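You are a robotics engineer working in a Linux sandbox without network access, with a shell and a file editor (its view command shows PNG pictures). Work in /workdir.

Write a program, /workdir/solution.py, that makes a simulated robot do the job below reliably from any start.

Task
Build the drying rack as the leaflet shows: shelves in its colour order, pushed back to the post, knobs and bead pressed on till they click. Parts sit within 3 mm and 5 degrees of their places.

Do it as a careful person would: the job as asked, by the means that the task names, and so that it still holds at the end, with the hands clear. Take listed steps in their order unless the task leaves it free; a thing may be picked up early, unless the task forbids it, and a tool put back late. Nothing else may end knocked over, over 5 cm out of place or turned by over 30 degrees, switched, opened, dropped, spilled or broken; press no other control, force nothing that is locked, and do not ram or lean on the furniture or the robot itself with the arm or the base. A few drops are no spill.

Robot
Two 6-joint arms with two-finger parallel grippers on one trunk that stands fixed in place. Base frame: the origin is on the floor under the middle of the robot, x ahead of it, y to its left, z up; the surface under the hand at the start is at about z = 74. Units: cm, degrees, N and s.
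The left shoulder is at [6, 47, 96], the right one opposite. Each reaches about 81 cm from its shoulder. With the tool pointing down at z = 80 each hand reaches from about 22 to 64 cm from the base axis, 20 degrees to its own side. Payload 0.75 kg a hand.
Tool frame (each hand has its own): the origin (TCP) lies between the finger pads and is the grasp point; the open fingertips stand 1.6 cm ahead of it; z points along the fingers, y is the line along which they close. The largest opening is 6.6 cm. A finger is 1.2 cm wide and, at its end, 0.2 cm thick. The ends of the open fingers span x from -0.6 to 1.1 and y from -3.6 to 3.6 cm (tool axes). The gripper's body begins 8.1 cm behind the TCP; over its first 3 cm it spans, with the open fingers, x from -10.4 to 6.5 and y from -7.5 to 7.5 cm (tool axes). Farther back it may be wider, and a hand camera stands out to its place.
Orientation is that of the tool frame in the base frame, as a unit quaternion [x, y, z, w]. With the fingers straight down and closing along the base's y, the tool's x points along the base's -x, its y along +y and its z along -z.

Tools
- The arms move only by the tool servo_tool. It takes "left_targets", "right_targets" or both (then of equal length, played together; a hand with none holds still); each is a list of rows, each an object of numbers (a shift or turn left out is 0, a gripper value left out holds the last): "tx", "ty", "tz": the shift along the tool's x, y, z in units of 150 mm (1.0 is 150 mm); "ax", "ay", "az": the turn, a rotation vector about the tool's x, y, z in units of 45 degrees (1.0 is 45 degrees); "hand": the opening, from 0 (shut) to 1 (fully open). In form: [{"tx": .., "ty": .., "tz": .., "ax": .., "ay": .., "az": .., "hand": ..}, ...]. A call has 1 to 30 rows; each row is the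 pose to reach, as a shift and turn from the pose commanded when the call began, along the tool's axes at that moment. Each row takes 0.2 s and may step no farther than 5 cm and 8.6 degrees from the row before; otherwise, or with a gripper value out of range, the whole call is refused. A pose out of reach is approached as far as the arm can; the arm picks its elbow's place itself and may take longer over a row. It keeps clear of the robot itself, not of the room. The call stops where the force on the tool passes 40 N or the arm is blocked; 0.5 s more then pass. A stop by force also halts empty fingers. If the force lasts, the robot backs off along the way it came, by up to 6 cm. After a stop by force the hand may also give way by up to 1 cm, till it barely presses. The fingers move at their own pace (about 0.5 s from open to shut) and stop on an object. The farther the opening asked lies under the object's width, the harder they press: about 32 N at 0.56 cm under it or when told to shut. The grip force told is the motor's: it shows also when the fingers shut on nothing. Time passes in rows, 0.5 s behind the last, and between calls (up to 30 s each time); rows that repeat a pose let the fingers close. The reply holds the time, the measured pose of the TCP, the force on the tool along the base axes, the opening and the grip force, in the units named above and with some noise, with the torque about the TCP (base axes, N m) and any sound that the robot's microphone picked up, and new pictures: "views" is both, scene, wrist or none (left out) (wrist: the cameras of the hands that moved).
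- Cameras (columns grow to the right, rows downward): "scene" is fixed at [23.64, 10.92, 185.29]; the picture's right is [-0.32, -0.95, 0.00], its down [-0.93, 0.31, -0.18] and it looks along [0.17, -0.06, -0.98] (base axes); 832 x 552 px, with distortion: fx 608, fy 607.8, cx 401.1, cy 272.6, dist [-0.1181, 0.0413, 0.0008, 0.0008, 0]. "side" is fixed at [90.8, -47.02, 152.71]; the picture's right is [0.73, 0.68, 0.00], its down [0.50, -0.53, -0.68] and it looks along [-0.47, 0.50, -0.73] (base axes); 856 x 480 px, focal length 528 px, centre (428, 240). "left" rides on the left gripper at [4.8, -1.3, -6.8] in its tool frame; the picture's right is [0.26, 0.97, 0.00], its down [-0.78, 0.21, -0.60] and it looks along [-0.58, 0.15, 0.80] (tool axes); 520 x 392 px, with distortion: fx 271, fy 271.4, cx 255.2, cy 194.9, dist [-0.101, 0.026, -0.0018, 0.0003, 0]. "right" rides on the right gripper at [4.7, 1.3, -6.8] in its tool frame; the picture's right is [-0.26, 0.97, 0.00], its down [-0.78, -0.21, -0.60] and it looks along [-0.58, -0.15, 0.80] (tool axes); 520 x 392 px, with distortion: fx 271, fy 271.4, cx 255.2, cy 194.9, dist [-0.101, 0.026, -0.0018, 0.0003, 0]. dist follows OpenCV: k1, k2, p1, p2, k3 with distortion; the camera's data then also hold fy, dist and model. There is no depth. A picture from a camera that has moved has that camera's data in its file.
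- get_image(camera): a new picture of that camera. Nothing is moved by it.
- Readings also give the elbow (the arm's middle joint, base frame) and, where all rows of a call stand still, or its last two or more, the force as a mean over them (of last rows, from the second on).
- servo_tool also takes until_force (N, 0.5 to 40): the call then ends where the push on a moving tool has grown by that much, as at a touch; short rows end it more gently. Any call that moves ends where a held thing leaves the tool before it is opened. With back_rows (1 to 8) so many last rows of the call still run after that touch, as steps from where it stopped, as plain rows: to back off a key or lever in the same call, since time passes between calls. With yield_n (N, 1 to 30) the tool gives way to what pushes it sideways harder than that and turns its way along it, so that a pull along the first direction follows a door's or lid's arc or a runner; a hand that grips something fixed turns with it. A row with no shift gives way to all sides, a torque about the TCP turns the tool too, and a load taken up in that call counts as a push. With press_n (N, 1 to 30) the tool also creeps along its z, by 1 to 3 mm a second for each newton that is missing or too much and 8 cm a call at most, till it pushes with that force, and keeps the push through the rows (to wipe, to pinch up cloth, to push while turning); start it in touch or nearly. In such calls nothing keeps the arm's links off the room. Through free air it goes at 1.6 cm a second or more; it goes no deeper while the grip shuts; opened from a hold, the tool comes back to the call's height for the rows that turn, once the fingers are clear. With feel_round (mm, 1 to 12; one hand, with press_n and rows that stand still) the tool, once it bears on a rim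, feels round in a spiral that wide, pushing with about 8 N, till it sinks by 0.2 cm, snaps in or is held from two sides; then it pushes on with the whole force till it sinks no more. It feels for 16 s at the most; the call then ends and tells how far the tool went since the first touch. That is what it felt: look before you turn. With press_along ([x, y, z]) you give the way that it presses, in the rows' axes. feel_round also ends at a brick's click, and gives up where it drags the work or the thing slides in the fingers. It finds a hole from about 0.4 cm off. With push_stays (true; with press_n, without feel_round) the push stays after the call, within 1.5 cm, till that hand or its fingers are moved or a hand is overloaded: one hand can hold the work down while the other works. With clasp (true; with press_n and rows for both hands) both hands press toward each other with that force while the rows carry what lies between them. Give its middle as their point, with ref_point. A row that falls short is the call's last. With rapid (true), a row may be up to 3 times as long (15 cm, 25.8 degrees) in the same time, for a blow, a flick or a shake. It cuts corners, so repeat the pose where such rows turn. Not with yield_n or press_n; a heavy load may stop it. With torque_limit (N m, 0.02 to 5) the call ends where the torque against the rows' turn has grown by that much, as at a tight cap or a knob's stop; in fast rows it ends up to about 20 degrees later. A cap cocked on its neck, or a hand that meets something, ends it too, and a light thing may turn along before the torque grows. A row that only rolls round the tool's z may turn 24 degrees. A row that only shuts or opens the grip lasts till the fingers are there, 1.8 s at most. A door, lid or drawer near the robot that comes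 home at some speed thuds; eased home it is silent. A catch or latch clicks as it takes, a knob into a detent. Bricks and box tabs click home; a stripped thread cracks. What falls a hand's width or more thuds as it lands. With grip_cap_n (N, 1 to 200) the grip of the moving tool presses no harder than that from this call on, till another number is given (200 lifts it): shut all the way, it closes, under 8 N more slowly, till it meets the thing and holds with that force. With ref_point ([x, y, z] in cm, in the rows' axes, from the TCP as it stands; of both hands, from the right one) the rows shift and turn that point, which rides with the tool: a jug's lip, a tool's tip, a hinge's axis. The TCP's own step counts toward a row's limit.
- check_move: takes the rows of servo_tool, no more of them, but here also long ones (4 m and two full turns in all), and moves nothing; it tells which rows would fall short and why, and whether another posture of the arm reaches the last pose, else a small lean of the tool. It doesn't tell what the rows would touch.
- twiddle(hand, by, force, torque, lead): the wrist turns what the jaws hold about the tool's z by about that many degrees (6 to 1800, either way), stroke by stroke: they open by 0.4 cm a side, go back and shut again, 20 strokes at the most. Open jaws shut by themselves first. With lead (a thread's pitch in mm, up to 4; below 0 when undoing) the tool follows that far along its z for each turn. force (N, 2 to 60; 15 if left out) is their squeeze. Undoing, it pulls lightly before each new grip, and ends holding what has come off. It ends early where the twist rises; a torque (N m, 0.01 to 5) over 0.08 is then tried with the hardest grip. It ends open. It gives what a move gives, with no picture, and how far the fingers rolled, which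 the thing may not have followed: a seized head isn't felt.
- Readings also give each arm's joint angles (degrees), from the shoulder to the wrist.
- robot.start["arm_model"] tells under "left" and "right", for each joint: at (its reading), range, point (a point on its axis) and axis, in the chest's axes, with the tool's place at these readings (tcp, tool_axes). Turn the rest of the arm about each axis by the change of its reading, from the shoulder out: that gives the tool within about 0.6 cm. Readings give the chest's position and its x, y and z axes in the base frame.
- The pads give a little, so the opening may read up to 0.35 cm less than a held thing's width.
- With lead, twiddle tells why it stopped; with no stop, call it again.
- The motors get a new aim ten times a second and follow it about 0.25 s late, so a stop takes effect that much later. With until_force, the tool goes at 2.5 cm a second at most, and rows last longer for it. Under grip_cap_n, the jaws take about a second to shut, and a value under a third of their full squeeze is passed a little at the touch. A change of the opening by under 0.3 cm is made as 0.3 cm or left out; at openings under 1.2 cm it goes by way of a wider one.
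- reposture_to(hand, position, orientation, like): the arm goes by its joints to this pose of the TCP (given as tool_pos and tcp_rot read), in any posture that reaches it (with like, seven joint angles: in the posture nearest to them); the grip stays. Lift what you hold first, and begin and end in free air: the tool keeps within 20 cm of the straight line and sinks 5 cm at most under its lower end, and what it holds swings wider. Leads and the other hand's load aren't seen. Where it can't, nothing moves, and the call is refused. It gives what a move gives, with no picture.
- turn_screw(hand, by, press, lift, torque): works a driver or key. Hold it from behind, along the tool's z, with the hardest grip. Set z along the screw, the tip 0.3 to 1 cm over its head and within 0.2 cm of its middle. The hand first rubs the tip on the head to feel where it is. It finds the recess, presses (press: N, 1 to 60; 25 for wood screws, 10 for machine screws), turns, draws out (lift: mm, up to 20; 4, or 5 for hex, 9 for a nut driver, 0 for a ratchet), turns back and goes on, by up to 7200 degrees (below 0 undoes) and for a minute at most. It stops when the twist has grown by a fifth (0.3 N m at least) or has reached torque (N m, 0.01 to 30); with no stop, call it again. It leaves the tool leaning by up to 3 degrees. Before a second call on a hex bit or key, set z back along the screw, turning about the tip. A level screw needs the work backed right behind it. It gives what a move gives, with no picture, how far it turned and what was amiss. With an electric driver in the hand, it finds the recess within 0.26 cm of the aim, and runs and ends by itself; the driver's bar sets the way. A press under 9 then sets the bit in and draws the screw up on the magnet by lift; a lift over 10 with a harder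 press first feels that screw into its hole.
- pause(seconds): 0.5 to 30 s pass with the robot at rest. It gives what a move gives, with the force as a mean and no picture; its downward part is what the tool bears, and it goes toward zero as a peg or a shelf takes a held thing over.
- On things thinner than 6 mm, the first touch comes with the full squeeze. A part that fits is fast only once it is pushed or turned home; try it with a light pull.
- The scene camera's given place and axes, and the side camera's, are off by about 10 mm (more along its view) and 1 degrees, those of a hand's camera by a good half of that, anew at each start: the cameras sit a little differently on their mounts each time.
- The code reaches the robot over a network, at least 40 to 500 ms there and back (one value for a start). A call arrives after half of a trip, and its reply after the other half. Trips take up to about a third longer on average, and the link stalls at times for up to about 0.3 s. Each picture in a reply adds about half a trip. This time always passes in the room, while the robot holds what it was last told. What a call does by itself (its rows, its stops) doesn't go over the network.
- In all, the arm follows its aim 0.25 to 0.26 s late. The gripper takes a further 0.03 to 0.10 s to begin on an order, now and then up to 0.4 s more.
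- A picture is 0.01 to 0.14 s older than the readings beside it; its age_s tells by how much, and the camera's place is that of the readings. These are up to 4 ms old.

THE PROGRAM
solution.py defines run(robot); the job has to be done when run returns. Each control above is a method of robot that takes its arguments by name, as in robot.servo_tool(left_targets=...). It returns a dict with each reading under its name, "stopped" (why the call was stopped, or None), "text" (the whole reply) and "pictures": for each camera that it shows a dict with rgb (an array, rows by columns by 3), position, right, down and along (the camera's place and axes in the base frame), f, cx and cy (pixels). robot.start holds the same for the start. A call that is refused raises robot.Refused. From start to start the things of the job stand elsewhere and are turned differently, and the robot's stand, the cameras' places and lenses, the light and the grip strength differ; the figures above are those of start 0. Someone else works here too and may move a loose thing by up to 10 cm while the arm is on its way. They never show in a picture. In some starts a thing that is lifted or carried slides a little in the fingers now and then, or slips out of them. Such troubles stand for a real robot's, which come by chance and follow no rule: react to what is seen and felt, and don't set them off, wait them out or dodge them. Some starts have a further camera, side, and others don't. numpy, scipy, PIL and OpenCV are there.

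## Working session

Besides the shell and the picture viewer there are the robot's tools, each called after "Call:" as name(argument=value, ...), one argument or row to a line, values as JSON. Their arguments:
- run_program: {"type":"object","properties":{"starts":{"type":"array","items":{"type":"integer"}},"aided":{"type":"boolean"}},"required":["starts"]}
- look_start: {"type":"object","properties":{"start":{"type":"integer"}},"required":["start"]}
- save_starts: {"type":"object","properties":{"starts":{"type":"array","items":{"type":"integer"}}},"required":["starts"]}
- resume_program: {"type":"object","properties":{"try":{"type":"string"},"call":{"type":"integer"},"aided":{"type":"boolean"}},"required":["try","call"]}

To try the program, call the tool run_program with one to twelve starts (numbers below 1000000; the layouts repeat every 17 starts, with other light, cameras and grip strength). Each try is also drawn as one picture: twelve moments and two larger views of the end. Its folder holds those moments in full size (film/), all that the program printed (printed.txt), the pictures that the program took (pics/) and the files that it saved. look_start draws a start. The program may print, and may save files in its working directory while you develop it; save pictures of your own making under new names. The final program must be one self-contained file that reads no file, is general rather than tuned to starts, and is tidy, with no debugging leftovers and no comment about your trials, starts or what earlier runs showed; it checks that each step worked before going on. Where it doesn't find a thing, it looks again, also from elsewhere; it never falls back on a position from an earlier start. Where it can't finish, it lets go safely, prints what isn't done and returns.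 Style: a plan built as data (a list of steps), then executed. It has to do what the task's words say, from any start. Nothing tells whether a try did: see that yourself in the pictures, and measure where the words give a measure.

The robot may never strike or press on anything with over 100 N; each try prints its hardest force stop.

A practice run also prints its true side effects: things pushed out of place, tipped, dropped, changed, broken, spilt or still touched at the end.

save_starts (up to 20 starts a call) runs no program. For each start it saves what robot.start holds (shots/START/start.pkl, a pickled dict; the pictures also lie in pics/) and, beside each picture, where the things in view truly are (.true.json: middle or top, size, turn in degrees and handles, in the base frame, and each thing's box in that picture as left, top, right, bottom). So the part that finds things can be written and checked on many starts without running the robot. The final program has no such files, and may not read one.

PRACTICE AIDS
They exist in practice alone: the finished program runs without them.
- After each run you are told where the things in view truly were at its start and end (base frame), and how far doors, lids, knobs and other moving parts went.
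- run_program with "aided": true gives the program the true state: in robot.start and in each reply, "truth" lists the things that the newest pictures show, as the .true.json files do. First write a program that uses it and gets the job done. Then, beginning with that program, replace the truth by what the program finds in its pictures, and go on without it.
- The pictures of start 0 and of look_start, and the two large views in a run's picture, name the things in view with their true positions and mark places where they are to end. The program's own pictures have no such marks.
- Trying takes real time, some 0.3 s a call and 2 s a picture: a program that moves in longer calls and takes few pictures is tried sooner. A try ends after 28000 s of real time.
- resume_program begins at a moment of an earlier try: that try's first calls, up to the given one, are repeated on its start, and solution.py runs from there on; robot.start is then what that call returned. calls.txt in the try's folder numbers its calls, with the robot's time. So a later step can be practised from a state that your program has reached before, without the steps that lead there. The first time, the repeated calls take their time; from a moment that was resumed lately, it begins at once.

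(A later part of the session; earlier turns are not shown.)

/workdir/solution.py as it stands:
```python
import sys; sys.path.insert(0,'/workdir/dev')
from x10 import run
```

```bash
cd /workdir; cat src/m_rack.py
```

```text
# ---------------------------------------------------------- building the rack

FACING = -90 * DEG
BRINK = 0.55
STROKE = 1.1 * np.array([1, 1, 0.75, 0.55, 0.35, 0.16, 0])
PECKS = [(0, 0)] * 3 + [(r * math.cos(a), r * math.sin(a)) for r in (0.11, 0.2) for a in np.array([0, 2, 4, 1, 3, 5]) * np.pi / 3]
NUDGED = {"base": spread((0.03, 0.03, 0.005), (0.03, 0.03, 0.15)), "yoke": spread((0.2, 0.02, 0.02), 0.1),
          "rod": spread((0.1, 0.02, 0.02), 0.1), "shelf": spread((0.03, 0.1, 0.03), (0.5, 0.1, 0.3))}


@dataclass
class Seat:
    """Where a part belongs: its pose on its parent, and the way along which its nose goes in.

    Each of the gates lists distances short of the seat: where the nose has to find an opening, and where
    it is then checked on its way on. The other hand's camera looks at the sights, along the sight way.
    If the part ends short, it is pushed at its tail. What slides is held up, with its nose down.
    """
    parent: str
    pose: np.ndarray
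    way: np.ndarray
    nose: tuple
    tail: tuple
    gates: list
    sights: list
    sight_way: tuple
    standoff: float = 3.0
    slides: bool = False

    def before(self, short):
        """The part's pose on its parent so far short of the seat."""
        T = moved(self.pose, -self.way * short)
        if self.slides and short > 0:
            nose = shift(*self.nose)
            T = moved(T, EZ * min(0.55, short * 0.5)) @ nose @ turn(EX, -min(6.0, short) * DEG) @ inv(nose)
        return T

    def shorts(self):
        first = self.gates[0][0]
        return [0, first / 3, first / 1.5, first, first + self.standoff]


def panel_seat(side):
    x = side * SLOT_X
    return Seat("base", shift(x, SEAT_Y, 0), -EZ, (0, 0, -TENON), (0, 0, EAR_TOP), [(TENON, TENON - 0.6, -0.1)],
                [(x, -3.8, 0), (x, 2.2, 0), (x, -6.3, 3), (x, 4.7, 3), (x, -6.3, 9), (0, -7.6, 0)], (side * 0.7, 0.7, -0.6))


def shelf_seat(level):
    z = RAILS[level]
    return Seat("base", shift(0, SEAT_POST_Y - POST[0] - SHELF_HALF, z), EY, (0, SHELF_HALF, 0), (0, TONGUE_END, 0.2),
                [(11.4, 10.2, 7.5, 4, 1, -0.03)], [(x, y, z + 1.6) for y in (-6.6, -10) for x in (-5, 5)], (0, 0.6, -0.8), 1.6, True)


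def knob_seat(colour):
    peg = PEG_TOP - SHELF_HIGH
    return Seat(colour + " shelf", shift(0, PEG_Y, SHELF_HIGH + KNOB[1]), -EZ, (0, 0, -KNOB[1]), (0, 0, KNOB[1]), [(peg, peg - 0.55)],
                [(0, PEG_Y, PEG_TOP + 0.1), (-1.7, PEG_Y, 1), (1.7, PEG_Y, 1), (-4, -SHELF_HALF, 1), (4, -SHELF_HALF, 1)],
                (0, 0.5, -0.4), 2.2)


SEAT_Y, SEAT_POST_Y = SLOT_Y - 0.08, POST_Y - 0.1
ROD_HIGH = EAR_HOLE - PANEL_TOP - PLATE
EARS = np.array([(x, y, EAR_TOP) for y in (-1.7, 1.7) for x in (-SLOT_X, SLOT_X)])
SEATS = {
    "left panel": panel_seat(-1),
    "right panel": panel_seat(1),
    "post": Seat("base", shift(0, SEAT_POST_Y, -POST_DEPTH), -EZ, (0, 0, 0), (0, 0, POST[1]), [(POST_DEPTH, POST_DEPTH - 0.6, 0)],
                 [(0, POST_Y, 0), (0, POST_Y, 3), (0, POST_Y, 7)], (0, 1, -0.6)),
    "yoke": Seat("base", shift(0, SEAT_Y, PANEL_TOP + PLATE), -EZ, (0, 0, -PLATE), (0, 0, PLATE),
                 [(EAR_TOP - PANEL_TOP, 4.3, 3.2, 0)],
                 [*EARS + [0, SLOT_Y, -1.5], *[(x, -3.4, EAR_TOP + 1.2) for x in (-8, 0, 8)]], (0.3, 1, -0.35)),
    "rod": Seat("yoke", frame((-SLOT_X - PLATE, 0, ROD_HIGH), EX, EZ), EX, (0, 0, ROD_LENGTH), (0, 0, -ROD_HEAD),
                [(ROD_LENGTH, 14.1, 13.1, 8.5, 4.0), (ROD_LENGTH - 2 * SLOT_X, 1.9, 0.8)],
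                [*[(x, -0.5, ROD_HIGH) for x in (-8.6, -10, -13, 0, 4)], *EARS - EZ * PANEL_TOP, (-8, -2.6, 0), (8, -2.6, 0)],
                (0.1, 0.9, -0.4), 2.5),
    "bead": Seat("rod", shift(z=ROD_LENGTH - ROD_TIP + BEAD[1]), -EZ, (0, 0, -BEAD[1]), (0, 0, BEAD[1]), [(ROD_TIP, ROD_TIP - 0.5)],
                 [(0, 0, ROD_LENGTH + z) for z in (0.3, 1.5, -3)], (0.3, 0.9, -0.3), 2.5),
}
BETWEEN_HANDS = Boxes.of((-5, 5, -12, 12, EAR_TOP + 2, 45))


class Builder(Hands):
    """The steps of the leaflet."""

    def __init__(self, robot):
        super().__init__(robot)
        self.seats, self.colours = dict(SEATS), COLOURS

    # The base

    def base_room(self, places):
        """How clear the base is of everything else on the table at each (x, y, yaw)."""
        others = self.fixed[1:] + [self.boxes(n) for n in self.things() if n != "base"]
        return KINDS["base"].boxes.at([self.base_at(p) for p in places]).room(Boxes.join(others))

    @staticmethod
    def base_at(place):
        return flat(place[0], place[1], TABLE + BASE[2], place[2])

    def in_rack(self, name, short=0.0):
        """The pose that a part is to have on the base."""
        return np.eye(4) if name == "base" else self.in_rack(self.seats[name].parent) @ self.seats[name].before(short)

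    def effort(self, base, limit):
        """How hard it is to build the rack on a base at this pose, reckoned up to a limit."""
        total = 0.0
        for name in ("post", "yoke", "right panel", "left panel", "rod", *[colour + " shelf" for colour in self.colours]):
            order = list(self.seats)
            done = ["base"] + order[:order.index(name)]
            rack = [KINDS[other].boxes.at(base @ self.in_rack(other)) for other in done]
            path = [base @ self.in_rack(name, d) for d in self.seats[name].shorts()[::2]]
            putting = self.options(name, path, more=rack, without=done)
            taking = self.options(name, lifted(self.belief.pose(name)), more=rack, without=done) if putting else {}
            ways = [taking[key][0] + putting[key][0] for key in taking if key in putting]
            if taking and name != "post" and "panel" not in name:
                ways.append(AWKWARD + sum(min(cost for cost, _ in found.values()) for found in (taking, putting)))
            total += min(ways, default=4 * AWKWARD)
            if total > limit:
                break
        return total

    def site(self):
        """Where the rack is best built, with its front toward the robot."""
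        places = np.array([(x, y, FACING + a * DEG) for x in np.arange(42, 55, 1.5) for y in np.arange(-18, 18.1, 1.5)
                           for a in range(-32, 33, 8)])
        places = places[self.base_room(places) > 1.0]
        if not len(places):
            raise Trouble("there is no room for the base")
        x, y, yaw = places.T
        costs = ((x - 44) / 5) ** 2 + ((y - 1) / 8) ** 2 + ((yaw - FACING) / (25 * DEG)) ** 2
        best = (np.inf, None)
        for index in np.argsort(costs)[:150]:
            if costs[index] < best[0]:
                best = min(best, (costs[index] + self.effort(self.base_at(places[index]), best[0] - costs[index]), index))
        trace("note", "site cost %.1f" % best[0])
        return places[best[1]]

    def base_path(self, site):
        """Poses along which the base can slide and turn to the site."""
        T = self.belief.pose("base")
        start = np.r_[T[:2, 3], site[2] + wrap(yaw_of(T) - site[2])]
        middle = np.mean([self.belief.pose(hand + " board")[1, 3] for hand in SIDE])
        nodes = [start, site] + [np.array([x, middle + dy, yaw]) for x in np.arange(39, 55, 3.0)
                                 for dy in (-1.5, 0, 1.5) for yaw in (start[2], site[2])]
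        least = min(0.7, self.base_room([start])[0] - 0.1)

        def length(a, b):
            return norm((a - b) * [1, 1, 9]) + 0.5 + max(0, a[0] + b[0] - 88) * abs(a[2] - b[2])

        def between(a, b):
            count = int(norm((a - b) * [1, 1, 14]) / 1.2) + 1
            return [a + (b - a) * (k + 1) / count for k in range(count)]

        for need in (max(least, 0.7), least, least - 0.5):
            path = shortest_path([[length(a, b) for a in nodes] for b in nodes],
                                 lambda i, j: self.base_room(between(nodes[i], nodes[j])).min() >= need)
            if path:
                return [self.base_at(p) for i, j in zip(path, path[1:]) for p in between(nodes[i], nodes[j])]
        raise Trouble("there is no room to turn the base")

    def square_base(self):
        """Slide the base, by one of its slots, to where the rack is to stand."""
        site = self.site()
        trace("note", "site %s" % site)
        for _ in range(7):
            now = self.belief.pose("base")
            cm, angle = gap(now, self.base_at(site))
            if cm < 0.9 and angle < 4 * DEG:
                return
            path, best = self.base_path(site), None
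            for hand in SIDE:
                space = self.space(hand, 3.0, without=["base"], alone=True)
                for grip in KINDS["base"].grips:
                    tools = np.array([now] + path) @ grip.tool
                    postures, good = line_postures(hand, np.stack([backed(tools, HOVER), tools], 1).reshape(-1, 4, 4))
                    good = np.logical_and.accumulate(good & (space.room(postures) > 0))
                    count = good.sum() // 2 - 1
                    if count > 0:
                        worth = 10 * count / len(path) - grip.cost - 0.3 * strain(postures[good]).max()
                        if best is None or worth > best[0]:
                            best = worth, count, Hold("base", hand, grip, np.eye(4), np.eye(4))
            if best is None:
                raise Trouble("no hand can move the base")
            _, count, hold = best
            trace("note", "drag %s %d/%d cost %.2f" % (hold.hand, count, len(path), hold.grip.cost))
            self.drag(hold, path[:count])
        raise Trouble("the base did not come to its site")

    def drag(self, hold, path):
        hand = hold.hand
        self.make_way(hand, [T @ hold.grip.tool for T in path[::4] + path[-1:]])
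        self.take(hold)
        poses = [moved(T @ inv(self.belief.local["base"]), EZ * 0.1) for T in path]
        self.arms.run(hand, self.arms.readings(hand, poses), free=False)
        self.arms.line(hand, poses[-1], free=False)
        self.let_go(hold)
        self.belief.loosen("base", spread(0.6, (2, 2, 8)))
        self.belief.assume(None, "base", path[-1], FLAT)
        self.arms.grip(hand, OPEN)
        if not self.eyes.look(hand, "base"):
            raise Missing("base")

    # Parts that go into a seat

    def seated(self, name, short=0.0):
        """The part's pose in the room when it is so far short of its seat."""
        seat = self.seats[name]
        return self.belief.pose(seat.parent) @ seat.before(short)

    def way(self, name):
        seat = self.seats[name]
        return self.belief.pose(seat.parent)[:3, :3] @ seat.way

    def nose(self, hold):
        """The part's nose in the tool's frame."""
        return apply(self.belief.pose(hold.name, hold.hand) @ inv(hold.put), self.seats[hold.name].nose)

    def tool_for(self, hold, short, aside=(0, 0)):
        """The tool's pose when the part is so far short of its seat, and a little beside its way."""
        T = self.seated(hold.name, short) @ hold.put @ inv(self.belief.pose(hold.name, hold.hand))
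        return moved(T, frame((0, 0, 0), self.way(hold.name), EX)[:3, :2] @ aside)

    def short(self, hold):
        """How far the part's nose is short of its seat."""
        return float(self.way(hold.name) @ self.arms.miss(hold.hand, self.tool_for(hold, 0), self.nose(hold)))

    def fetch(self, name, hands=tuple(SIDE), more=()):
        """Take a part such that it can go into its seat; where one hold will not do, set it down in between."""
        for _ in range(4):
            hold, spot = self.choose(name, [self.seated(name, d) for d in self.seats[name].shorts()], hands, more)
            self.take(hold)
            self.lift(hold)
            if spot is None:
                return hold
            self.set_down(hold, spot)
        raise Trouble("the %s cannot be taken as it has to be" % name)

    def bring(self, hold):
        """Carry the part before its seat, and tell which cameras look on."""
        name, hand, seat = hold.name, hold.hand, self.seats[hold.name]
        poses, cameras = [self.tool_for(hold, d) for d in seat.shorts()], [hand]
        parent, opening = self.belief.pose(seat.parent), self.arms.opening[hand]
        sweep = self.sweep(hand, poses + [backed(poses[0], HOVER), moved(poses[-1], EZ * 5)], opening + SPARE)
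        loads = KINDS[name].boxes.at([T @ self.belief.local[name] for T in poses])
        way = self.belief.pose("base")[:3, :3] @ seat.sight_way
        if self.watch(OTHER[hand], apply(parent, seat.sights), 19, way, [sweep, loads], [self.sweep(hand, poses[3:4], opening)]):
            cameras.append(OTHER[hand])
        else:
            self.make_way(hand, poses)
        if seat.slides:
            above = moved(poses[-1], EZ * max(0.0, PLATFORM + 3 - self.seated(name)[2, 3]))
            self.travel(hand, moved(above, -self.way(name) * 1.5))
            self.sight(hold, [hand], "base")
            self.arms.line(hand, moved(self.tool_for(hold, seat.shorts()[-1]), EZ * 1.5), 1.5)
        else:
            self.travel(hand, poses[-1])
        self.sight(hold, cameras, "base")
        return cameras

    def marks(self, name, *more):
        """The things that show where a part's seat is; they may have been nudged."""
        marks = list(dict.fromkeys([*more, self.seats[name].parent]))
        for mark in marks:
            self.belief.loosen(mark, NUDGED[mark.split()[-1]])
        return marks

    def sight(self, hold, cameras, *more):
        """See how the part lies to its seat."""
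        name = hold.name
        marks = self.marks(name, *more)
        self.belief.loosen(name, self.eyes.in_fingers(name, spread((0.015, 0.005, 0.015), (0.1, 0.3, 0.1))))
        seen = set().union(*[self.eyes.look(camera, *marks, name) for camera in cameras])
        trace("nose", self, hold)
        if name not in seen:
            raise Trouble("the %s cannot be seen in the fingers" % name)

    def along(self, hold, shorts, aside=(0, 0), free=False):
        """Take the part through points of its way in."""
        poses, way = [self.tool_for(hold, d, aside) for d in shorts], self.way(hold.name)
        point = self.nose(hold) if abs(way[2]) < 0.5 else None
        path = self.arms.readings(hold.hand, poses, point, None if self.seats[hold.name].slides else way)
        self.arms.run(hold.hand, path, free=free)

    def aim(self, hold, gate, aside, cameras):
        """Draw the nose back and bring it to the brink of an opening, until it is seen to stand before it."""
        for _ in range(3):
            back = np.arange(self.short(hold), gate + BRINK + STROKE[0], 0.7)[1:]
            self.along(hold, np.r_[back, gate + BRINK + STROKE], aside, free=True)
            self.sight(hold, cameras)
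            miss = self.arms.miss(hold.hand, self.tool_for(hold, self.short(hold), aside), self.nose(hold))
            if norm(miss) < 0.22 and self.short(hold) > gate + 0.1:
                break

    def advance(self, hold, gate, short, aside, cameras):
        """Take the part on along its way in; False if something holds it up."""
        for extra in (0, 0.12, 0.25):
            before = self.short(hold)
            self.along(hold, np.linspace(before, short - extra, 6 if before - short < 1.5 else 9)[1:], aside)
            trace("nose", self, hold)
            now = self.short(hold)
            if now < short + 0.25 or abs(now - gate) < 0.12 or (extra and before - now < 0.1):
                break
        if self.short(hold) < short + 0.3:
            self.sight(hold, cameras)
        return self.short(hold) < short + 0.3

    def insert(self, hold, cameras):
        """Take the part in by sight; where its nose meets a rim, it is drawn back and tried a little aside."""
        for gate, *stops in self.seats[hold.name].gates:
            for aside in PECKS:
                trace("note", "peck %s %.1f %s" % (hold.name, gate, np.array(aside)))
                self.aim(hold, gate, aside, cameras)
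                if all(self.advance(hold, gate, short, aside, cameras) for short in stops):
                    break
            else:
                raise Trouble("the %s does not go in" % hold.name)

    def leave(self, hold, cameras):
        """Let go of a part in its seat, and see how it sits."""
        name = hold.name
        self.let_go(hold, self.seats[name].parent)
        self.belief.local[name] = self.belief.local[name] @ inv(hold.put)
        self.inspect(name, cameras)

    def inspect(self, name, cameras):
        """See how a part sits, and tell how far it is short of its seat."""
        seat = self.seats[name]
        marks = self.marks(name)
        self.belief.loosen(name, spread(0.03 + 0.3 * np.abs(seat.way), 0.5))
        for camera in cameras:
            self.eyes.look(camera, *marks, name)
        trace("seat", name, offset(seat.pose, self.belief.local[name]))

    def lack(self, name):
        """How far a part that has been let go is short of its seat."""
        seat = self.seats[name]
        return float(seat.way @ (seat.pose - self.belief.local[name])[:3, 3])

    def push_home(self, name, left=0.0):
        """Push a part on with the fingertips until it is no more than a little short of its seat."""
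        seat = self.seats[name]
        for extra in (0, 0.2, 0.5, 0.9):
            if self.lack(name) < 0.15 + left:
                return
            depth = self.lack(name) - left
            hand = self.poke(name, seat.tail, self.way(name), depth + extra)
            self.belief.local[name] = moved(self.belief.local[name], seat.way * depth)
            self.inspect(name, [hand])
        if self.lack(name) > 0.28:
            raise Trouble("the %s does not go home" % name)

    def fit(self, name):
        """Take a part and put it into its seat."""
        hold = self.fetch(name)
        cameras = self.bring(hold)
        self.insert(hold, cameras)
        self.leave(hold, cameras)
        self.push_home(name, 0.1)

    # Parts that click on

    def press(self, pushes, hold):
        """Press harder and harder, until there is a click.

        pushes gives for each hand a point of its tool, the way in which that presses, and whether it is to stay put.
        """
        arms = self.arms
        goals = {hand: arms.tool(hand) for hand in pushes}
        trims = {hand: np.zeros(6) for hand in pushes}
        aims = {hand: self.belief.joints[hand] for hand in pushes}
        clicked = False
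        for newtons in (2, 4, 6, 8, 10, 12, 14, 16, 18.5, 21, 23.5, 26, 28):
            paths = {}
            for hand, (point, way, stays) in pushes.items():
                if not stays:
                    goals[hand] = moved(goals[hand], -way * (way @ arms.miss(hand, goals[hand], point)))
                trims[hand] += 0.7 * offset(arms.tool(hand), goals[hand])
                aim = arms.pressing(hand, nudge(goals[hand], trims[hand]), point, way * newtons)
                paths[hand], aims[hand] = list(np.linspace(aims[hand], aim, 4)[1:]), aim
            reply = arms.play(paths, free=False)
            trace("press", self, hold, newtons, goals, pushes)
            clicked = any(sound in str(reply.get("heard", "")) for sound in ("snap", "click"))
            if clicked:
                break
        arms.play({hand: list(np.linspace(aims[hand], self.belief.joints[hand], 7)[1:]) for hand in pushes}, free=False)
        return clicked

    def fit_bead(self):
        """Press the bead onto the rod, whose head the left hand holds against it."""
        apart = [BETWEEN_HANDS.at(self.belief.pose("base"))]
        hold = self.fetch("bead", ["right"], apart)
        cameras = self.bring(hold)
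        self.aim(hold, ROD_TIP, (0, 0), cameras)
        ways = self.options("rod", [self.belief.pose("rod")], ["left"], apart)
        if not ways:
            raise Trouble("the left hand cannot hold the rod")
        key = min(ways, key=lambda key: ways[key][0])
        backing = Hold("rod", "left", KINDS["rod"].grips[key[1]], ways[key][1], np.eye(4))
        self.take(backing)
        self.insert(hold, ["right"])
        way = self.way("bead")
        self.press({"right": (self.nose(hold), way, False), "left": (self.belief.local["rod"][:3, 3], -way, True)}, hold)
        self.leave(hold, ["right"])
        self.leave(backing, ["left"])
        self.push_home("rod", 0.1)

    def fit_knob(self, name):
        hold = self.fetch(name)
        cameras = self.bring(hold)
        self.insert(hold, cameras)
        self.press({hold.hand: (self.nose(hold), self.way(name), False)}, hold)
        self.sight(hold, cameras)
        self.leave(hold, cameras)
        self.inspect(self.seats[name].parent, cameras)
        self.push_home(self.seats[name].parent)
```

```bash
cd /workdir; cat dev/devrun.py dev/x5.py dev/lib.py dev/ed.py dev/fake.py dev/t13.py dev/fk.sh dev/mont.py
```

```text
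"""Development harness: tracing, truth start, checkpoints."""
import lib
from lib import *
import traceback
class Counted:
    def __init__(s,robot,n=0): s.robot=robot; s.n=n; s.start=robot.start; s.Refused=robot.Refused; s.last=robot.start; s.truth={}
    def __getattr__(s,k):
        f=getattr(s.robot,k)
        def g(**kw):
            r=f(**kw); s.n+=1
            if 'time' in r: s.last=r
            extra={a:b for a,b in r.items() if not a.startswith(('left_','right_','chest','time','text','pictures','truth','stopped','taken','stops so','left joints','right joints'))}
            if extra or r['stopped']: log('   !',k,r['stopped'],extra)
            CALLS.append((s.n,k,kw,{a:b for a,b in r.items() if a not in('pictures','text')}))
            return r
        return g
CALLS=[]; G={}
def log(*a):
    R=G.get('robot'); line=('%4d %6.1f '%(R.n,R.last['time']) if R else '')+' '.join(str(x) for x in a).replace('array','')
    G['file'].write(line+'\n'); G['file'].flush()
U=np.array([1,1,1,57.3,57.3,57.3])
def trace(kind,*a):
    if kind=='see':
        cam,name,view,m,prior,sur=a
        log('  see',cam,name,'sup %.2f n %d far %.0f sur %.0f'%(m.support,len(m.points),norm(m.points.mean(0)),sur),offset(prior,m.pose)*U)
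        if G.get('view') is not view: G['view']=view; G['im']=cv2.resize(view.rgb[...,::-1],None,fx=2,fy=2,interpolation=cv2.INTER_CUBIC)
        for u,v in (view.project(m.points)+0.5)*2-0.5: cv2.circle(G['im'],(int(round(u)),int(round(v))),1,(0,255,0) if m.support>=lib.SURE else (255,0,255),-1)
        os.makedirs('ov',exist_ok=True); cv2.imwrite('ov/%03d_%s.jpg'%(G['robot'].n,cam),G['im'])
    elif kind=='nose':
        b,h=a; seat=b.seats[h.name]; P=b.belief.pose(h.name,seat.parent)@inv(h.put); sh=b.short(h); S=seat.before(sh)
        log('  nose %5.2f'%sh,apply(P,seat.nose)-apply(S,seat.nose),offset(S,P)[3:]/DEG,b.arms.reply[h.hand+'_contact_force'],'base',b.belief.pose('base')[:3,3],rotvec(b.belief.pose('base')[:3,:3]@rot(EZ*np.pi/2))/DEG)
    elif kind=='press':
        b,h,N,goals,pushes=a
        log('  press',N,'short %.2f'%b.short(h),*[(hand,offset(goals[hand],b.arms.tool(hand))*U,b.arms.reply[hand+'_contact_force']) for hand in goals])
    elif kind=='seat': log('  seat',a[0],a[1]*U)
    else: log(' ',kind,*a)
lib.trace=trace
def start_truth(layout):
    th={}
    for f in glob.glob(f'/workdir/shots/{layout}/pics/*.true.json'):
        for t in json.load(open(f))['things']: th[t['name'],tuple(t['centre'])]=t
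    return list(th.values())
def which_layout(start):
    b=[t for t in start['truth'] if t['name']=='rack base'][0]['centre']
    return min(range(17),key=lambda s:norm(np.array([t for t in start_truth(s) if t['name']=='rack base'][0]['centre'])-b))
def colour_of(layout,t):
    st=pickle.load(open(f'/workdir/shots/{layout}/start.pkl','rb')); best=None
    for cam in('scene','side'):
        p=st['pictures'][cam]; v=View(p)
        for tt in json.load(open(f'/workdir/shots/{layout}/pics/000_{cam}.true.json'))['things']:
            if tt['name']==t['name'] and tt['centre']==t['centre'] and 'box' in tt:
                x0,y0,x1,y1=tt['box']; px=v.rgb[max(y0,0):y1,max(x0,0):x1].reshape(-1,3).astype(float); r,g,b=px.T; s=px.sum(1)+30
                sc={'blue':((b-r)/s>0.2)&(b>g*1.2)&(g>r),'green':((g-r)/s>0.15)&(g>b*1.2),'yellow':((g-b)/s>0.24)&(r>g),'red':((r-g)/s>0.3)}
                for c,m in sc.items():
                    if (c in('blue','yellow'))==(t['centre'][1]>np.mean([u['centre'][1] for u in start_truth(layout) if u['name']=='side panel'])) and len(m) and (best is None or m.mean()>best[0]): best=(m.mean(),c)
    return best[1] if best else '?'
def true_poses(layout):
    out={}; T=start_truth(layout); pans=sorted([t for t in T if t['name']=='side panel'],key=lambda t:-t['centre'][1])
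    for t,nm,sg in zip(pans,('left','right'),(1,-1)):
        yaw=(t['yaw']-(0 if sg>0 else 180))*DEG; P=flat(*t['centre'][:2],74.6+TENON,yaw)@shift(-0.4*sg,0,0); out[nm+' panel']=P
        out[nm+' board']=moved(P@shift(12.5*sg,-10,0),EZ*(74-P[2,3]))
    for t in T:
        n=t['name']; c=np.array(t['centre']); yaw=t.get('yaw',0)*DEG
        if n=='rack base': out['base']=flat(c[0],c[1],76,yaw)
        if n=='stop post': out['post']=flat(c[0],c[1],74.6,0)
        if n=='yoke': out['yoke']=flat(c[0],c[1],76.03,yaw)
        if n=='handle rod': out['rod']=frame(c,out['left board'][:3,0],EZ)@shift(z=-6.42)
        if n=='end bead': out['bead']=frame(c,out['right board'][:3,0],EZ)
        if n=='slatted shelf': out[colour_of(layout,t)+' shelf']=flat(c[0],c[1],c[2]-0.89,yaw)@shift(0,2.28,0)
        if n=='shelf knob': out[colour_of(layout,t)+' knob']=flat(*c,0)@turn(EX,(t['tilt'] if t['tilt']>60 else 0)*DEG)
    for kind in(' shelf',' knob'):
        if '?'+kind in out: out[[c+kind for c in COLOURS if c+kind not in out][0]]=out.pop('?'+kind)
    return out
def init_from_truth(b,layout):
    for n,T in true_poses(layout).items():
        b.belief.put(n,T,spread((0.15,0.15,0.05),(0.3,0.3,1.0)) if 'shelf' not in n and 'knob' not in n else spread(0.2,(3,3,1)))
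def save(b,step):
    R=G['robot']; b.arms.robot=b.eyes.robot=None; rep=b.arms.reply; b.arms.reply=None
    pickle.dump(b,open('ck_%03d_%s.pkl'%(R.n,step.replace(' ','_')),'wb')); b.arms.robot=b.eyes.robot=R; b.arms.reply=rep
def begin(robot,n=0):
    G['file']=open('log.txt','w'); G['robot']=Counted(robot,n); return G['robot']
def load(robot,path):
    n=int(os.path.basename(path)[3:6]); R=begin(robot,n); b=pickle.load(open(path,'rb')); b.arms.robot=b.eyes.robot=R; b.arms.read(R.start); return b
def finish():
    pickle.dump(CALLS,open('calls.pkl','wb'))
def steps(b,plan):
    try:
        for name,f in plan:
            save(b,name); log('STEP',name)
            for attempt in range(3):
                try: f(); break
                except Trouble as e:
                    log('TROUBLE',e)
                    if b.holds or attempt==2: raise
    except Exception as e:
        log(traceback.format_exc()); print('failed',name,repr(e))
    finish()
from devrun import *
def plan(b):
    for i,c in enumerate(COLOURS): b.seats[c+' shelf']=shelf_seat(i); b.seats[c+' knob']=knob_seat(c)
    def survey():
        for h in SIDE: b.rest(h)
        b.eyes.look('scene',*b.things())
        for h in SIDE:
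            T=b.belief.pose('base'); P=apply(T,KINDS['base'].shape.corners[::3])
            if b.watch(h,P,26): b.eyes.look(h,'base',h+' board')
            b.rest(h)
    P=[('survey',survey),('base',b.square_base)]+[(n,lambda n=n:b.fit(n)) for n in('left panel','right panel','post','yoke','rod')]+[('bead',b.fit_bead)]
    for c in COLOURS: P+=[(c+' shelf',lambda c=c:b.fit(c+' shelf')),(c+' knob',lambda c=c:b.fit_knob(c+' knob'))]
    return P
def run(robot):
    R=begin(robot); b=Builder(R); init_from_truth(b,which_layout(robot.start))
    steps(b,plan(b)[:12])
import glob,os
_here='/workdir/src'
for _f in ['_head.py']+sorted(os.path.basename(f) for f in glob.glob(_here+'/[a-y]_*.py')):
    exec(compile(open(_here+'/'+_f).read(),_here+'/'+_f,'exec'),globals())
import pickle,json,sys,time
np.set_printoptions(precision=2,suppress=True,linewidth=200)
def sub(p,*pairs):
    p='/workdir/src/'+p; s=open(p).read()
    for a,b in pairs:
        assert a in s,(p,a); s=s.replace(a,b)
    open(p,'w').write(s)
def between(p,a,b,new):
    p='/workdir/src/'+p; s=open(p).read(); i=s.index(a); j=s.index(b,i) if b else len(s)
    open(p,'w').write(s[:i]+new+s[j:])
"""A kinematic stand-in for the robot, to try the planning."""
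import devrun
from devrun import *
class Fake:
    class Refused(Exception): pass
    def __init__(s,layout):
        s.start=pickle.load(open(f'/workdir/shots/{layout}/start.pkl','rb')); s.t=0; s.b=None
        s.q={h:inverse(h,tool_of(s.start,h),joints_of(s.start,h)) for h in SIDE}; s.cmd={h:forward(h,s.q[h]) for h in SIDE}; s.w={h:6.6 for h in SIDE}; s.width=None
    def reply(s):
        r={'time':s.t,'stopped':None,'pictures':{}}
        for h in SIDE:
            T=forward(h,s.q[h]); a=s.q[h]/DEG; g=-SIDE[h]
            r.update({h+'_tool_pos':T[:3,3],h+'_tcp_rot':Rotation.from_matrix(T[:3,:3]).as_quat(),h+'_joint angles':[g*a[0],a[1],0,a[2],g*a[3],a[4],g*a[5]],h+'_grip_width':s.w[h],h+'_gripper_force':0,h+'_contact_force':[0,0,0]})
        return r
    def servo_tool(s,rapid=False,**kw):
        for h in SIDE:
            rows=kw.get(h+'_targets')
            if not rows: continue
            assert len(rows)<=30; C=s.cmd[h]; last=C
            for r in rows:
                T=C@pose(np.array([r.get(k,0) for k in('tx','ty','tz')])*15,rot(np.array([r.get(k,0) for k in('ax','ay','az')])*45*DEG))
                cm,an=gap(last,T); assert cm<(15 if rapid else 5) and an<(25.8 if rapid else 8.6)*DEG,(cm,an/DEG); last=T
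                qc=inverse(h,T,s.q[h])
                if qc is None: log('FAKE out of reach',h); continue
                s.q[h]=np.clip(s.q[h],qc-PLAY,qc+PLAY)
                if 'hand' in r: s.w[h]=r['hand']*6.6 if r['hand']>0 else s.width
            s.cmd[h]=last; n=len(rows)
        s.t+=0.2*n+0.75; return s.reply()
    def get_image(s,camera): s.t+=0.4; return s.reply()
def make(layout):
    F=Fake(layout); R=begin(F); lib.find_mount=lambda h,s:(CAMERA_MOUNT[h],1)
    b=Builder(R); init_from_truth(b,layout)
    def look(cam,*names): R.get_image(camera=cam); return set(names)
    b.eyes.look=look; take=b.take
    def t(hold): F.width=hold.grip.width; return take(hold)
    b.take=t; devrun.save=lambda *a:None
    return b
from fake import *
import re
os.makedirs('/tmp/fk',exist_ok=True); os.chdir('/tmp/fk')
for layout in map(int,sys.argv[1:]):
    t0=time.time(); b=make(layout)
    if 'red knob' not in b.belief.local: b.belief.put('red knob',flat(30,-55,74.9,0),spread(.1,1))
    for i,c in enumerate(COLOURS): b.seats[c+' shelf']=shelf_seat(i); b.seats[c+' knob']=knob_seat(c)
    b.press=lambda pushes,hold:b.along(hold,[0.2,0]) or True
    def fit(n):
        try: b.fit_bead() if n=='bead' else b.fit_knob(n) if 'knob' in n else b.fit(n)
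        except Trouble as e:
            log('note FAIL',n,e); pickle.dump((b.belief,b.arms.opening),open('/tmp/fail_%d_%s.pkl'%(layout,n.replace(' ','_')),'wb')); raise
    plan=[('base',b.square_base)]+[(n,lambda n=n:fit(n)) for n in['left panel','right panel','post','yoke','rod','bead']+[c+k for c in COLOURS for k in(' shelf',' knob')]]
    steps(b,plan); L=open('log.txt').read().split('\n')
    N=[l[l.index('note')+5:] for l in L if 'note' in l]
    B=b.belief.pose('base')
    print(layout,'%.0fs'%(time.time()-t0),'site %.0f %.0f %.0f'%(*B[:2,3],yaw_of(B)/DEG+90),[n[5:] for n in N if n.startswith('site cost')],[re.sub(r' grip \d+| stops 2|choice |cost ','',n) for n in N if n.startswith('choice') and (float(n.split('cost ')[1].split()[0])>2 or 'stops 2' not in n)],[n for n in N if 'no clear' in n or 'FAIL' in n][:2],[l for l in L if 'FAKE' in l][:1],flush=True)
cd /workdir/dev; S=${1:-t13}; sed 's#/tmp/fk#/tmp/fk2#g' $S.py > /workdir/dev/_b.py; python $S.py 0 1 2 3 4 5 6 7 8 > /tmp/a.txt 2>&1 & python _b.py 9 10 11 12 13 14 15 16 > /tmp/b.txt 2>&1; wait; cat /tmp/a.txt /tmp/b.txt | sed "s/'//g; s/ shelf//g; s/ panel//g; s/left/L/g; s/right/R/g"
import cv2,sys,numpy as np
def mont(files,out,cols=2,sc=1.0):
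    ims=[]
    for f in files:
        im=cv2.imread(f) if isinstance(f,str) else f
        if sc!=1: im=cv2.resize(im,None,fx=sc,fy=sc,interpolation=cv2.INTER_CUBIC if sc>1 else cv2.INTER_AREA)
        if isinstance(f,str): cv2.putText(im,f.split('/')[-1][:-4],(3,14),0,0.5,(0,255,255),1)
        ims.append(im)
    H=max(i.shape[0] for i in ims);W=max(i.shape[1] for i in ims)
    ims=[cv2.copyMakeBorder(i,0,H-i.shape[0],0,W-i.shape[1],0) for i in ims]
    while len(ims)%cols: ims.append(np.zeros_like(ims[0]))
    cv2.imwrite(out,np.vstack([np.hstack(ims[i:i+cols]) for i in range(0,len(ims),cols)]))
if __name__=='__main__':
    mont(sys.argv[4:],sys.argv[1],int(sys.argv[2]),float(sys.argv[3]))
```

```bash
cd /workdir; sed -i 's/plan(b)\[:12\]/plan(b)/' dev/x5.py; printf "import sys; sys.path.insert(0,'/workdir/dev')\nfrom x5 import run\n" > solution.py; cat solution.py; cp -r src src_bak3
```

```text
import sys; sys.path.insert(0,'/workdir/dev')
from x5 import run
```

Call:
run_program(
  starts=[15,6,9,0],
  aided=true,
)

```text
start 15: the program ran to its end; ended at 310 s after 183 calls; force stops 0; side effects: dry post is still touched; picture: runs/021_start15/film.png
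truly, at the start (base frame, cm): rack base middle [49.6, -3.4, 75.0], turned -90.0 degrees; side panel middle [49.0, 38.1, 85.4], turned -90.0 degrees; side panel middle [49.0, -44.1, 85.4], turned 90.0 degrees; stop post middle [45.5, 14.5, 82.1], turned -90.0 degrees; yoke middle [51.8, -30.0, 76.0], turned -90.0 degrees; handle rod middle [52.1, 22.9, 76.1], turned 0.0 degrees; slatted shelf middle [32.2, 18.7, 75.5], turned -90.0 degrees; slatted shelf middle [32.2, -39.3, 75.5], turned -90.0 degrees; slatted shelf middle [31.0, 40.8, 75.5], turned 169.0 degrees; slatted shelf middle [32.2, -24.7, 75.5], turned -90.0 degrees; end bead middle [45.1, -20.5, 75.7], turned -180.0 degrees; shelf knob middle [46.1, 18.3, 75.5], turned 0.0 degrees; shelf knob middle [34.8, -13.0, 74.9], turned -35.0 degrees; shelf knob middle [58.1, 26.2, 74.9], turned 79.0 degrees; shelf knob middle [45.0, -36.0, 75.5], turned 90.0 degrees; rack board middle [39.0, 26.0, 75.1], turned -90.0 degrees
truly, at the end (base frame, cm): rack base middle [44.2, -0.3, 75.0], turned -93.0 degrees; side panel middle [43.7, 5.4, 85.1], turned -93.0 degrees; side panel middle [43.1, -6.0, 85.1], turned 87.0 degrees; stop post middle [49.4, -0.1, 83.5], turned -131.0 degrees; yoke middle [51.8, -30.0, 76.0], turned -90.0 degrees; handle rod middle [52.1, 22.9, 76.1], turned 0.0 degrees; slatted shelf middle [32.2, 18.7, 75.5], turned -90.0 degrees; slatted shelf middle [32.2, -39.3, 75.5], turned -90.0 degrees; slatted shelf middle [31.0, 40.8, 75.5], turned 169.0 degrees; slatted shelf middle [32.2, -24.7, 75.5], turned -90.0 degrees; end bead middle [45.1, -20.5, 75.7], turned -180.0 degrees; shelf knob middle [46.1, 18.3, 75.5], turned 1.0 degrees; shelf knob middle [34.8, -13.0, 74.9], turned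 -35.0 degrees; shelf knob middle [58.1, 26.2, 74.9], turned 79.0 degrees; shelf knob middle [45.0, -36.0, 75.5], turned 90.0 degrees; leaflet middle [77.3, -7.4, 87.3], turned -95.0 degrees
failed post Trouble('the post does not go in')

start 6: the program ran to its end; ended at 878 s after 620 calls; force stops 1, the hardest at 40 N; side effects: dry blue is still touched; picture: runs/021_start6/film.png
truly, at the start (base frame, cm): rack base middle [49.5, -9.5, 75.0], turned 179.0 degrees; side panel middle [54.0, 33.1, 85.4], turned -90.0 degrees; side panel middle [54.0, -49.1, 85.4], turned 90.0 degrees; stop post middle [50.5, 9.5, 82.1], turned -90.0 degrees; yoke middle [56.8, -35.0, 76.0], turned -90.0 degrees; handle rod middle [57.1, 17.9, 76.1], turned 0.0 degrees; slatted shelf middle [34.4, 12.6, 75.5], turned -171.0 degrees; slatted shelf middle [39.9, -53.1, 75.5], turned 176.0 degrees; slatted shelf middle [37.0, 34.0, 75.5], turned -166.0 degrees; slatted shelf middle [37.2, -29.7, 75.5], turned -90.0 degrees; end bead middle [50.2, -25.5, 75.7], turned -180.0 degrees; shelf knob middle [53.1, 21.9, 75.5], turned -84.0 degrees; shelf knob middle [34.6, -17.9, 74.9], turned 59.0 degrees; shelf knob middle [61.6, 18.5, 75.2], turned -117.0 degrees; shelf knob middle [48.4, -37.0, 75.5], turned 33.0 degrees; rack board middle [44.0, -37.0, 75.1], turned -90.0 degrees
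truly, at the end (base frame, cm): rack base middle [49.0, -11.6, 75.0], turned -118.0 degrees; side panel middle [51.0, -6.2, 85.2], turned -118.0 degrees; side panel middle [45.7, -16.3, 85.2], turned 63.0 degrees; stop post middle [54.0, -14.2, 81.7], turned -18.0 degrees; yoke middle [48.3, -11.2, 91.5], turned 63.0 degrees; handle rod middle [49.0, -9.8, 94.1], turned 154.0 degrees; slatted shelf middle [38.2, -7.0, 79.0], turned -108.0 degrees; slatted shelf middle [39.8, -53.6, 75.5], turned 175.0 degrees; slatted shelf middle [37.1, 34.0, 75.5], turned -166.0 degrees; slatted shelf middle [37.8, -30.2, 75.5], turned -92.0 degrees; end bead middle [44.7, 1.5, 75.1], turned 167.0 degrees; shelf knob middle [53.1, 21.9, 75.5], turned -84.0 degrees; shelf knob middle [34.6, -17.9, 74.9], turned 59.0 degrees; shelf knob middle [61.6, 18.5, 75.2], turned -117.0 degrees; shelf knob middle [48.7, -37.8, 75.5], turned 31.0 degrees; rack board middle [44.0, 21.0, 75.1], turned -90.0 degrees
failed blue shelf Trouble("out of the left arm's reach")

start 9: the program ran to its end; ended at 326 s after 209 calls; force stops 1, the hardest at 40 N; side effects: dry post is still touched; dry side0 is still touched; picture: runs/021_start9/film.png
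truly, at the start (base frame, cm): rack base middle [41.2, -5.2, 75.0], turned 16.0 degrees; side panel middle [49.0, 38.1, 85.4], turned -90.0 degrees; side panel middle [49.0, -44.1, 85.4], turned 90.0 degrees; stop post middle [45.5, 14.5, 82.1], turned -90.0 degrees; yoke middle [51.8, -30.0, 76.0], turned -90.0 degrees; handle rod middle [52.1, 22.9, 76.1], turned 0.0 degrees; slatted shelf middle [32.2, 18.7, 75.5], turned -90.0 degrees; slatted shelf middle [31.5, -40.8, 75.5], turned -166.0 degrees; slatted shelf middle [31.5, 39.2, 75.5], turned -159.0 degrees; slatted shelf middle [32.2, -24.7, 75.5], turned -90.0 degrees; end bead middle [45.2, -20.5, 75.7], turned -180.0 degrees; shelf knob middle [48.1, 29.5, 75.5], turned 117.0 degrees; shelf knob middle [43.1, -27.6, 75.5], turned -152.0 degrees; shelf knob middle [56.3, 12.9, 75.2], turned -53.0 degrees; shelf knob middle [43.1, -48.7, 74.9], turned -56.0 degrees; rack board middle [39.0, -32.0, 75.1], turned -90.0 degrees
truly, at the end (base frame, cm): rack base middle [43.1, -0.2, 75.0], turned -90.0 degrees; side panel middle [42.3, 5.7, 85.2], turned -90.0 degrees; side panel middle [42.3, -5.9, 85.1], turned 90.0 degrees; stop post middle [48.7, -0.3, 83.4], turned -130.0 degrees; yoke middle [51.8, -30.0, 76.0], turned -90.0 degrees; handle rod middle [52.1, 22.9, 76.1], turned 0.0 degrees; slatted shelf middle [32.2, 18.7, 75.5], turned -90.0 degrees; slatted shelf middle [31.5, -40.8, 75.5], turned -166.0 degrees; slatted shelf middle [31.5, 39.2, 75.5], turned -159.0 degrees; slatted shelf middle [32.2, -24.7, 75.5], turned -90.0 degrees; end bead middle [45.2, -20.5, 75.7], turned -180.0 degrees; shelf knob middle [48.1, 29.5, 75.5], turned 117.0 degrees; shelf knob middle [43.1, -27.6,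 75.5], turned -152.0 degrees; shelf knob middle [56.3, 12.9, 75.2], turned -53.0 degrees; shelf knob middle [43.1, -48.7, 74.9], turned -56.0 degrees; leaflet middle [74.5, -3.6, 87.3], turned -88.0 degrees
failed post Trouble('the post does not go in')

start 0: the program ran to its end; ended at 400 s after 193 calls; force stops 0; side effects: dry post is still touched; dry side0 is still touched; picture: runs/021_start0/film.png
truly, at the start (base frame, cm): rack base middle [51.2, 2.3, 75.0], turned -22.0 degrees; side panel middle [54.0, 43.1, 85.4], turned -90.0 degrees; side panel middle [51.9, -39.0, 85.4], turned 87.0 degrees; stop post middle [50.5, 19.5, 82.1], turned -90.0 degrees; yoke middle [55.4, -25.1, 76.0], turned -93.0 degrees; handle rod middle [57.1, 27.9, 76.1], turned 0.0 degrees; slatted shelf middle [40.0, 20.5, 75.5], turned 95.0 degrees; slatted shelf middle [35.4, -33.3, 75.5], turned -93.0 degrees; slatted shelf middle [37.3, 48.2, 75.4], turned 90.0 degrees; slatted shelf middle [36.2, -18.8, 75.5], turned -93.0 degrees; end bead middle [49.3, -15.3, 75.7], turned 177.0 degrees; shelf knob middle [61.6, 16.3, 75.2], turned 131.0 degrees; shelf knob middle [46.6, -10.9, 75.3], turned -178.0 degrees; shelf knob middle [63.3, 24.3, 74.9], turned 24.0 degrees; shelf knob middle [48.2, -27.5, 75.5], turned -37.0 degrees; rack board middle [42.6, -26.4, 75.1], turned -93.0 degrees
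truly, at the end (base frame, cm): rack base middle [43.6, 2.0, 75.0], turned -64.0 degrees; side panel middle [40.3, 6.8, 85.2], turned -64.0 degrees; side panel middle [45.4, -3.5, 85.1], turned 117.0 degrees; stop post middle [48.6, 4.4, 83.4], turned -142.0 degrees; yoke middle [55.4, -25.1, 76.0], turned -93.0 degrees; handle rod middle [57.1, 27.9, 76.1], turned 0.0 degrees; slatted shelf middle [40.0, 20.5, 75.5], turned 95.0 degrees; slatted shelf middle [35.4, -33.3, 75.5], turned -93.0 degrees; slatted shelf middle [37.3, 48.2, 75.4], turned 90.0 degrees; slatted shelf middle [36.2, -18.8, 75.5], turned -93.0 degrees; end bead middle [49.3, -15.3, 75.7], turned 177.0 degrees; shelf knob middle [61.6, 16.3, 75.2], turned 131.0 degrees; shelf knob middle [46.6, -10.9, 75.3], turned -178.0 degrees; shelf knob middle [63.3, 24.3, 74.9], turned 24.0 degrees; shelf knob middle [48.2, -27.5, 75.5], turned -37.0 degrees; rack board middle [44.0, 31.0, 75.1], turned -90.0 degrees
failed post Trouble('the post does not go in')
```

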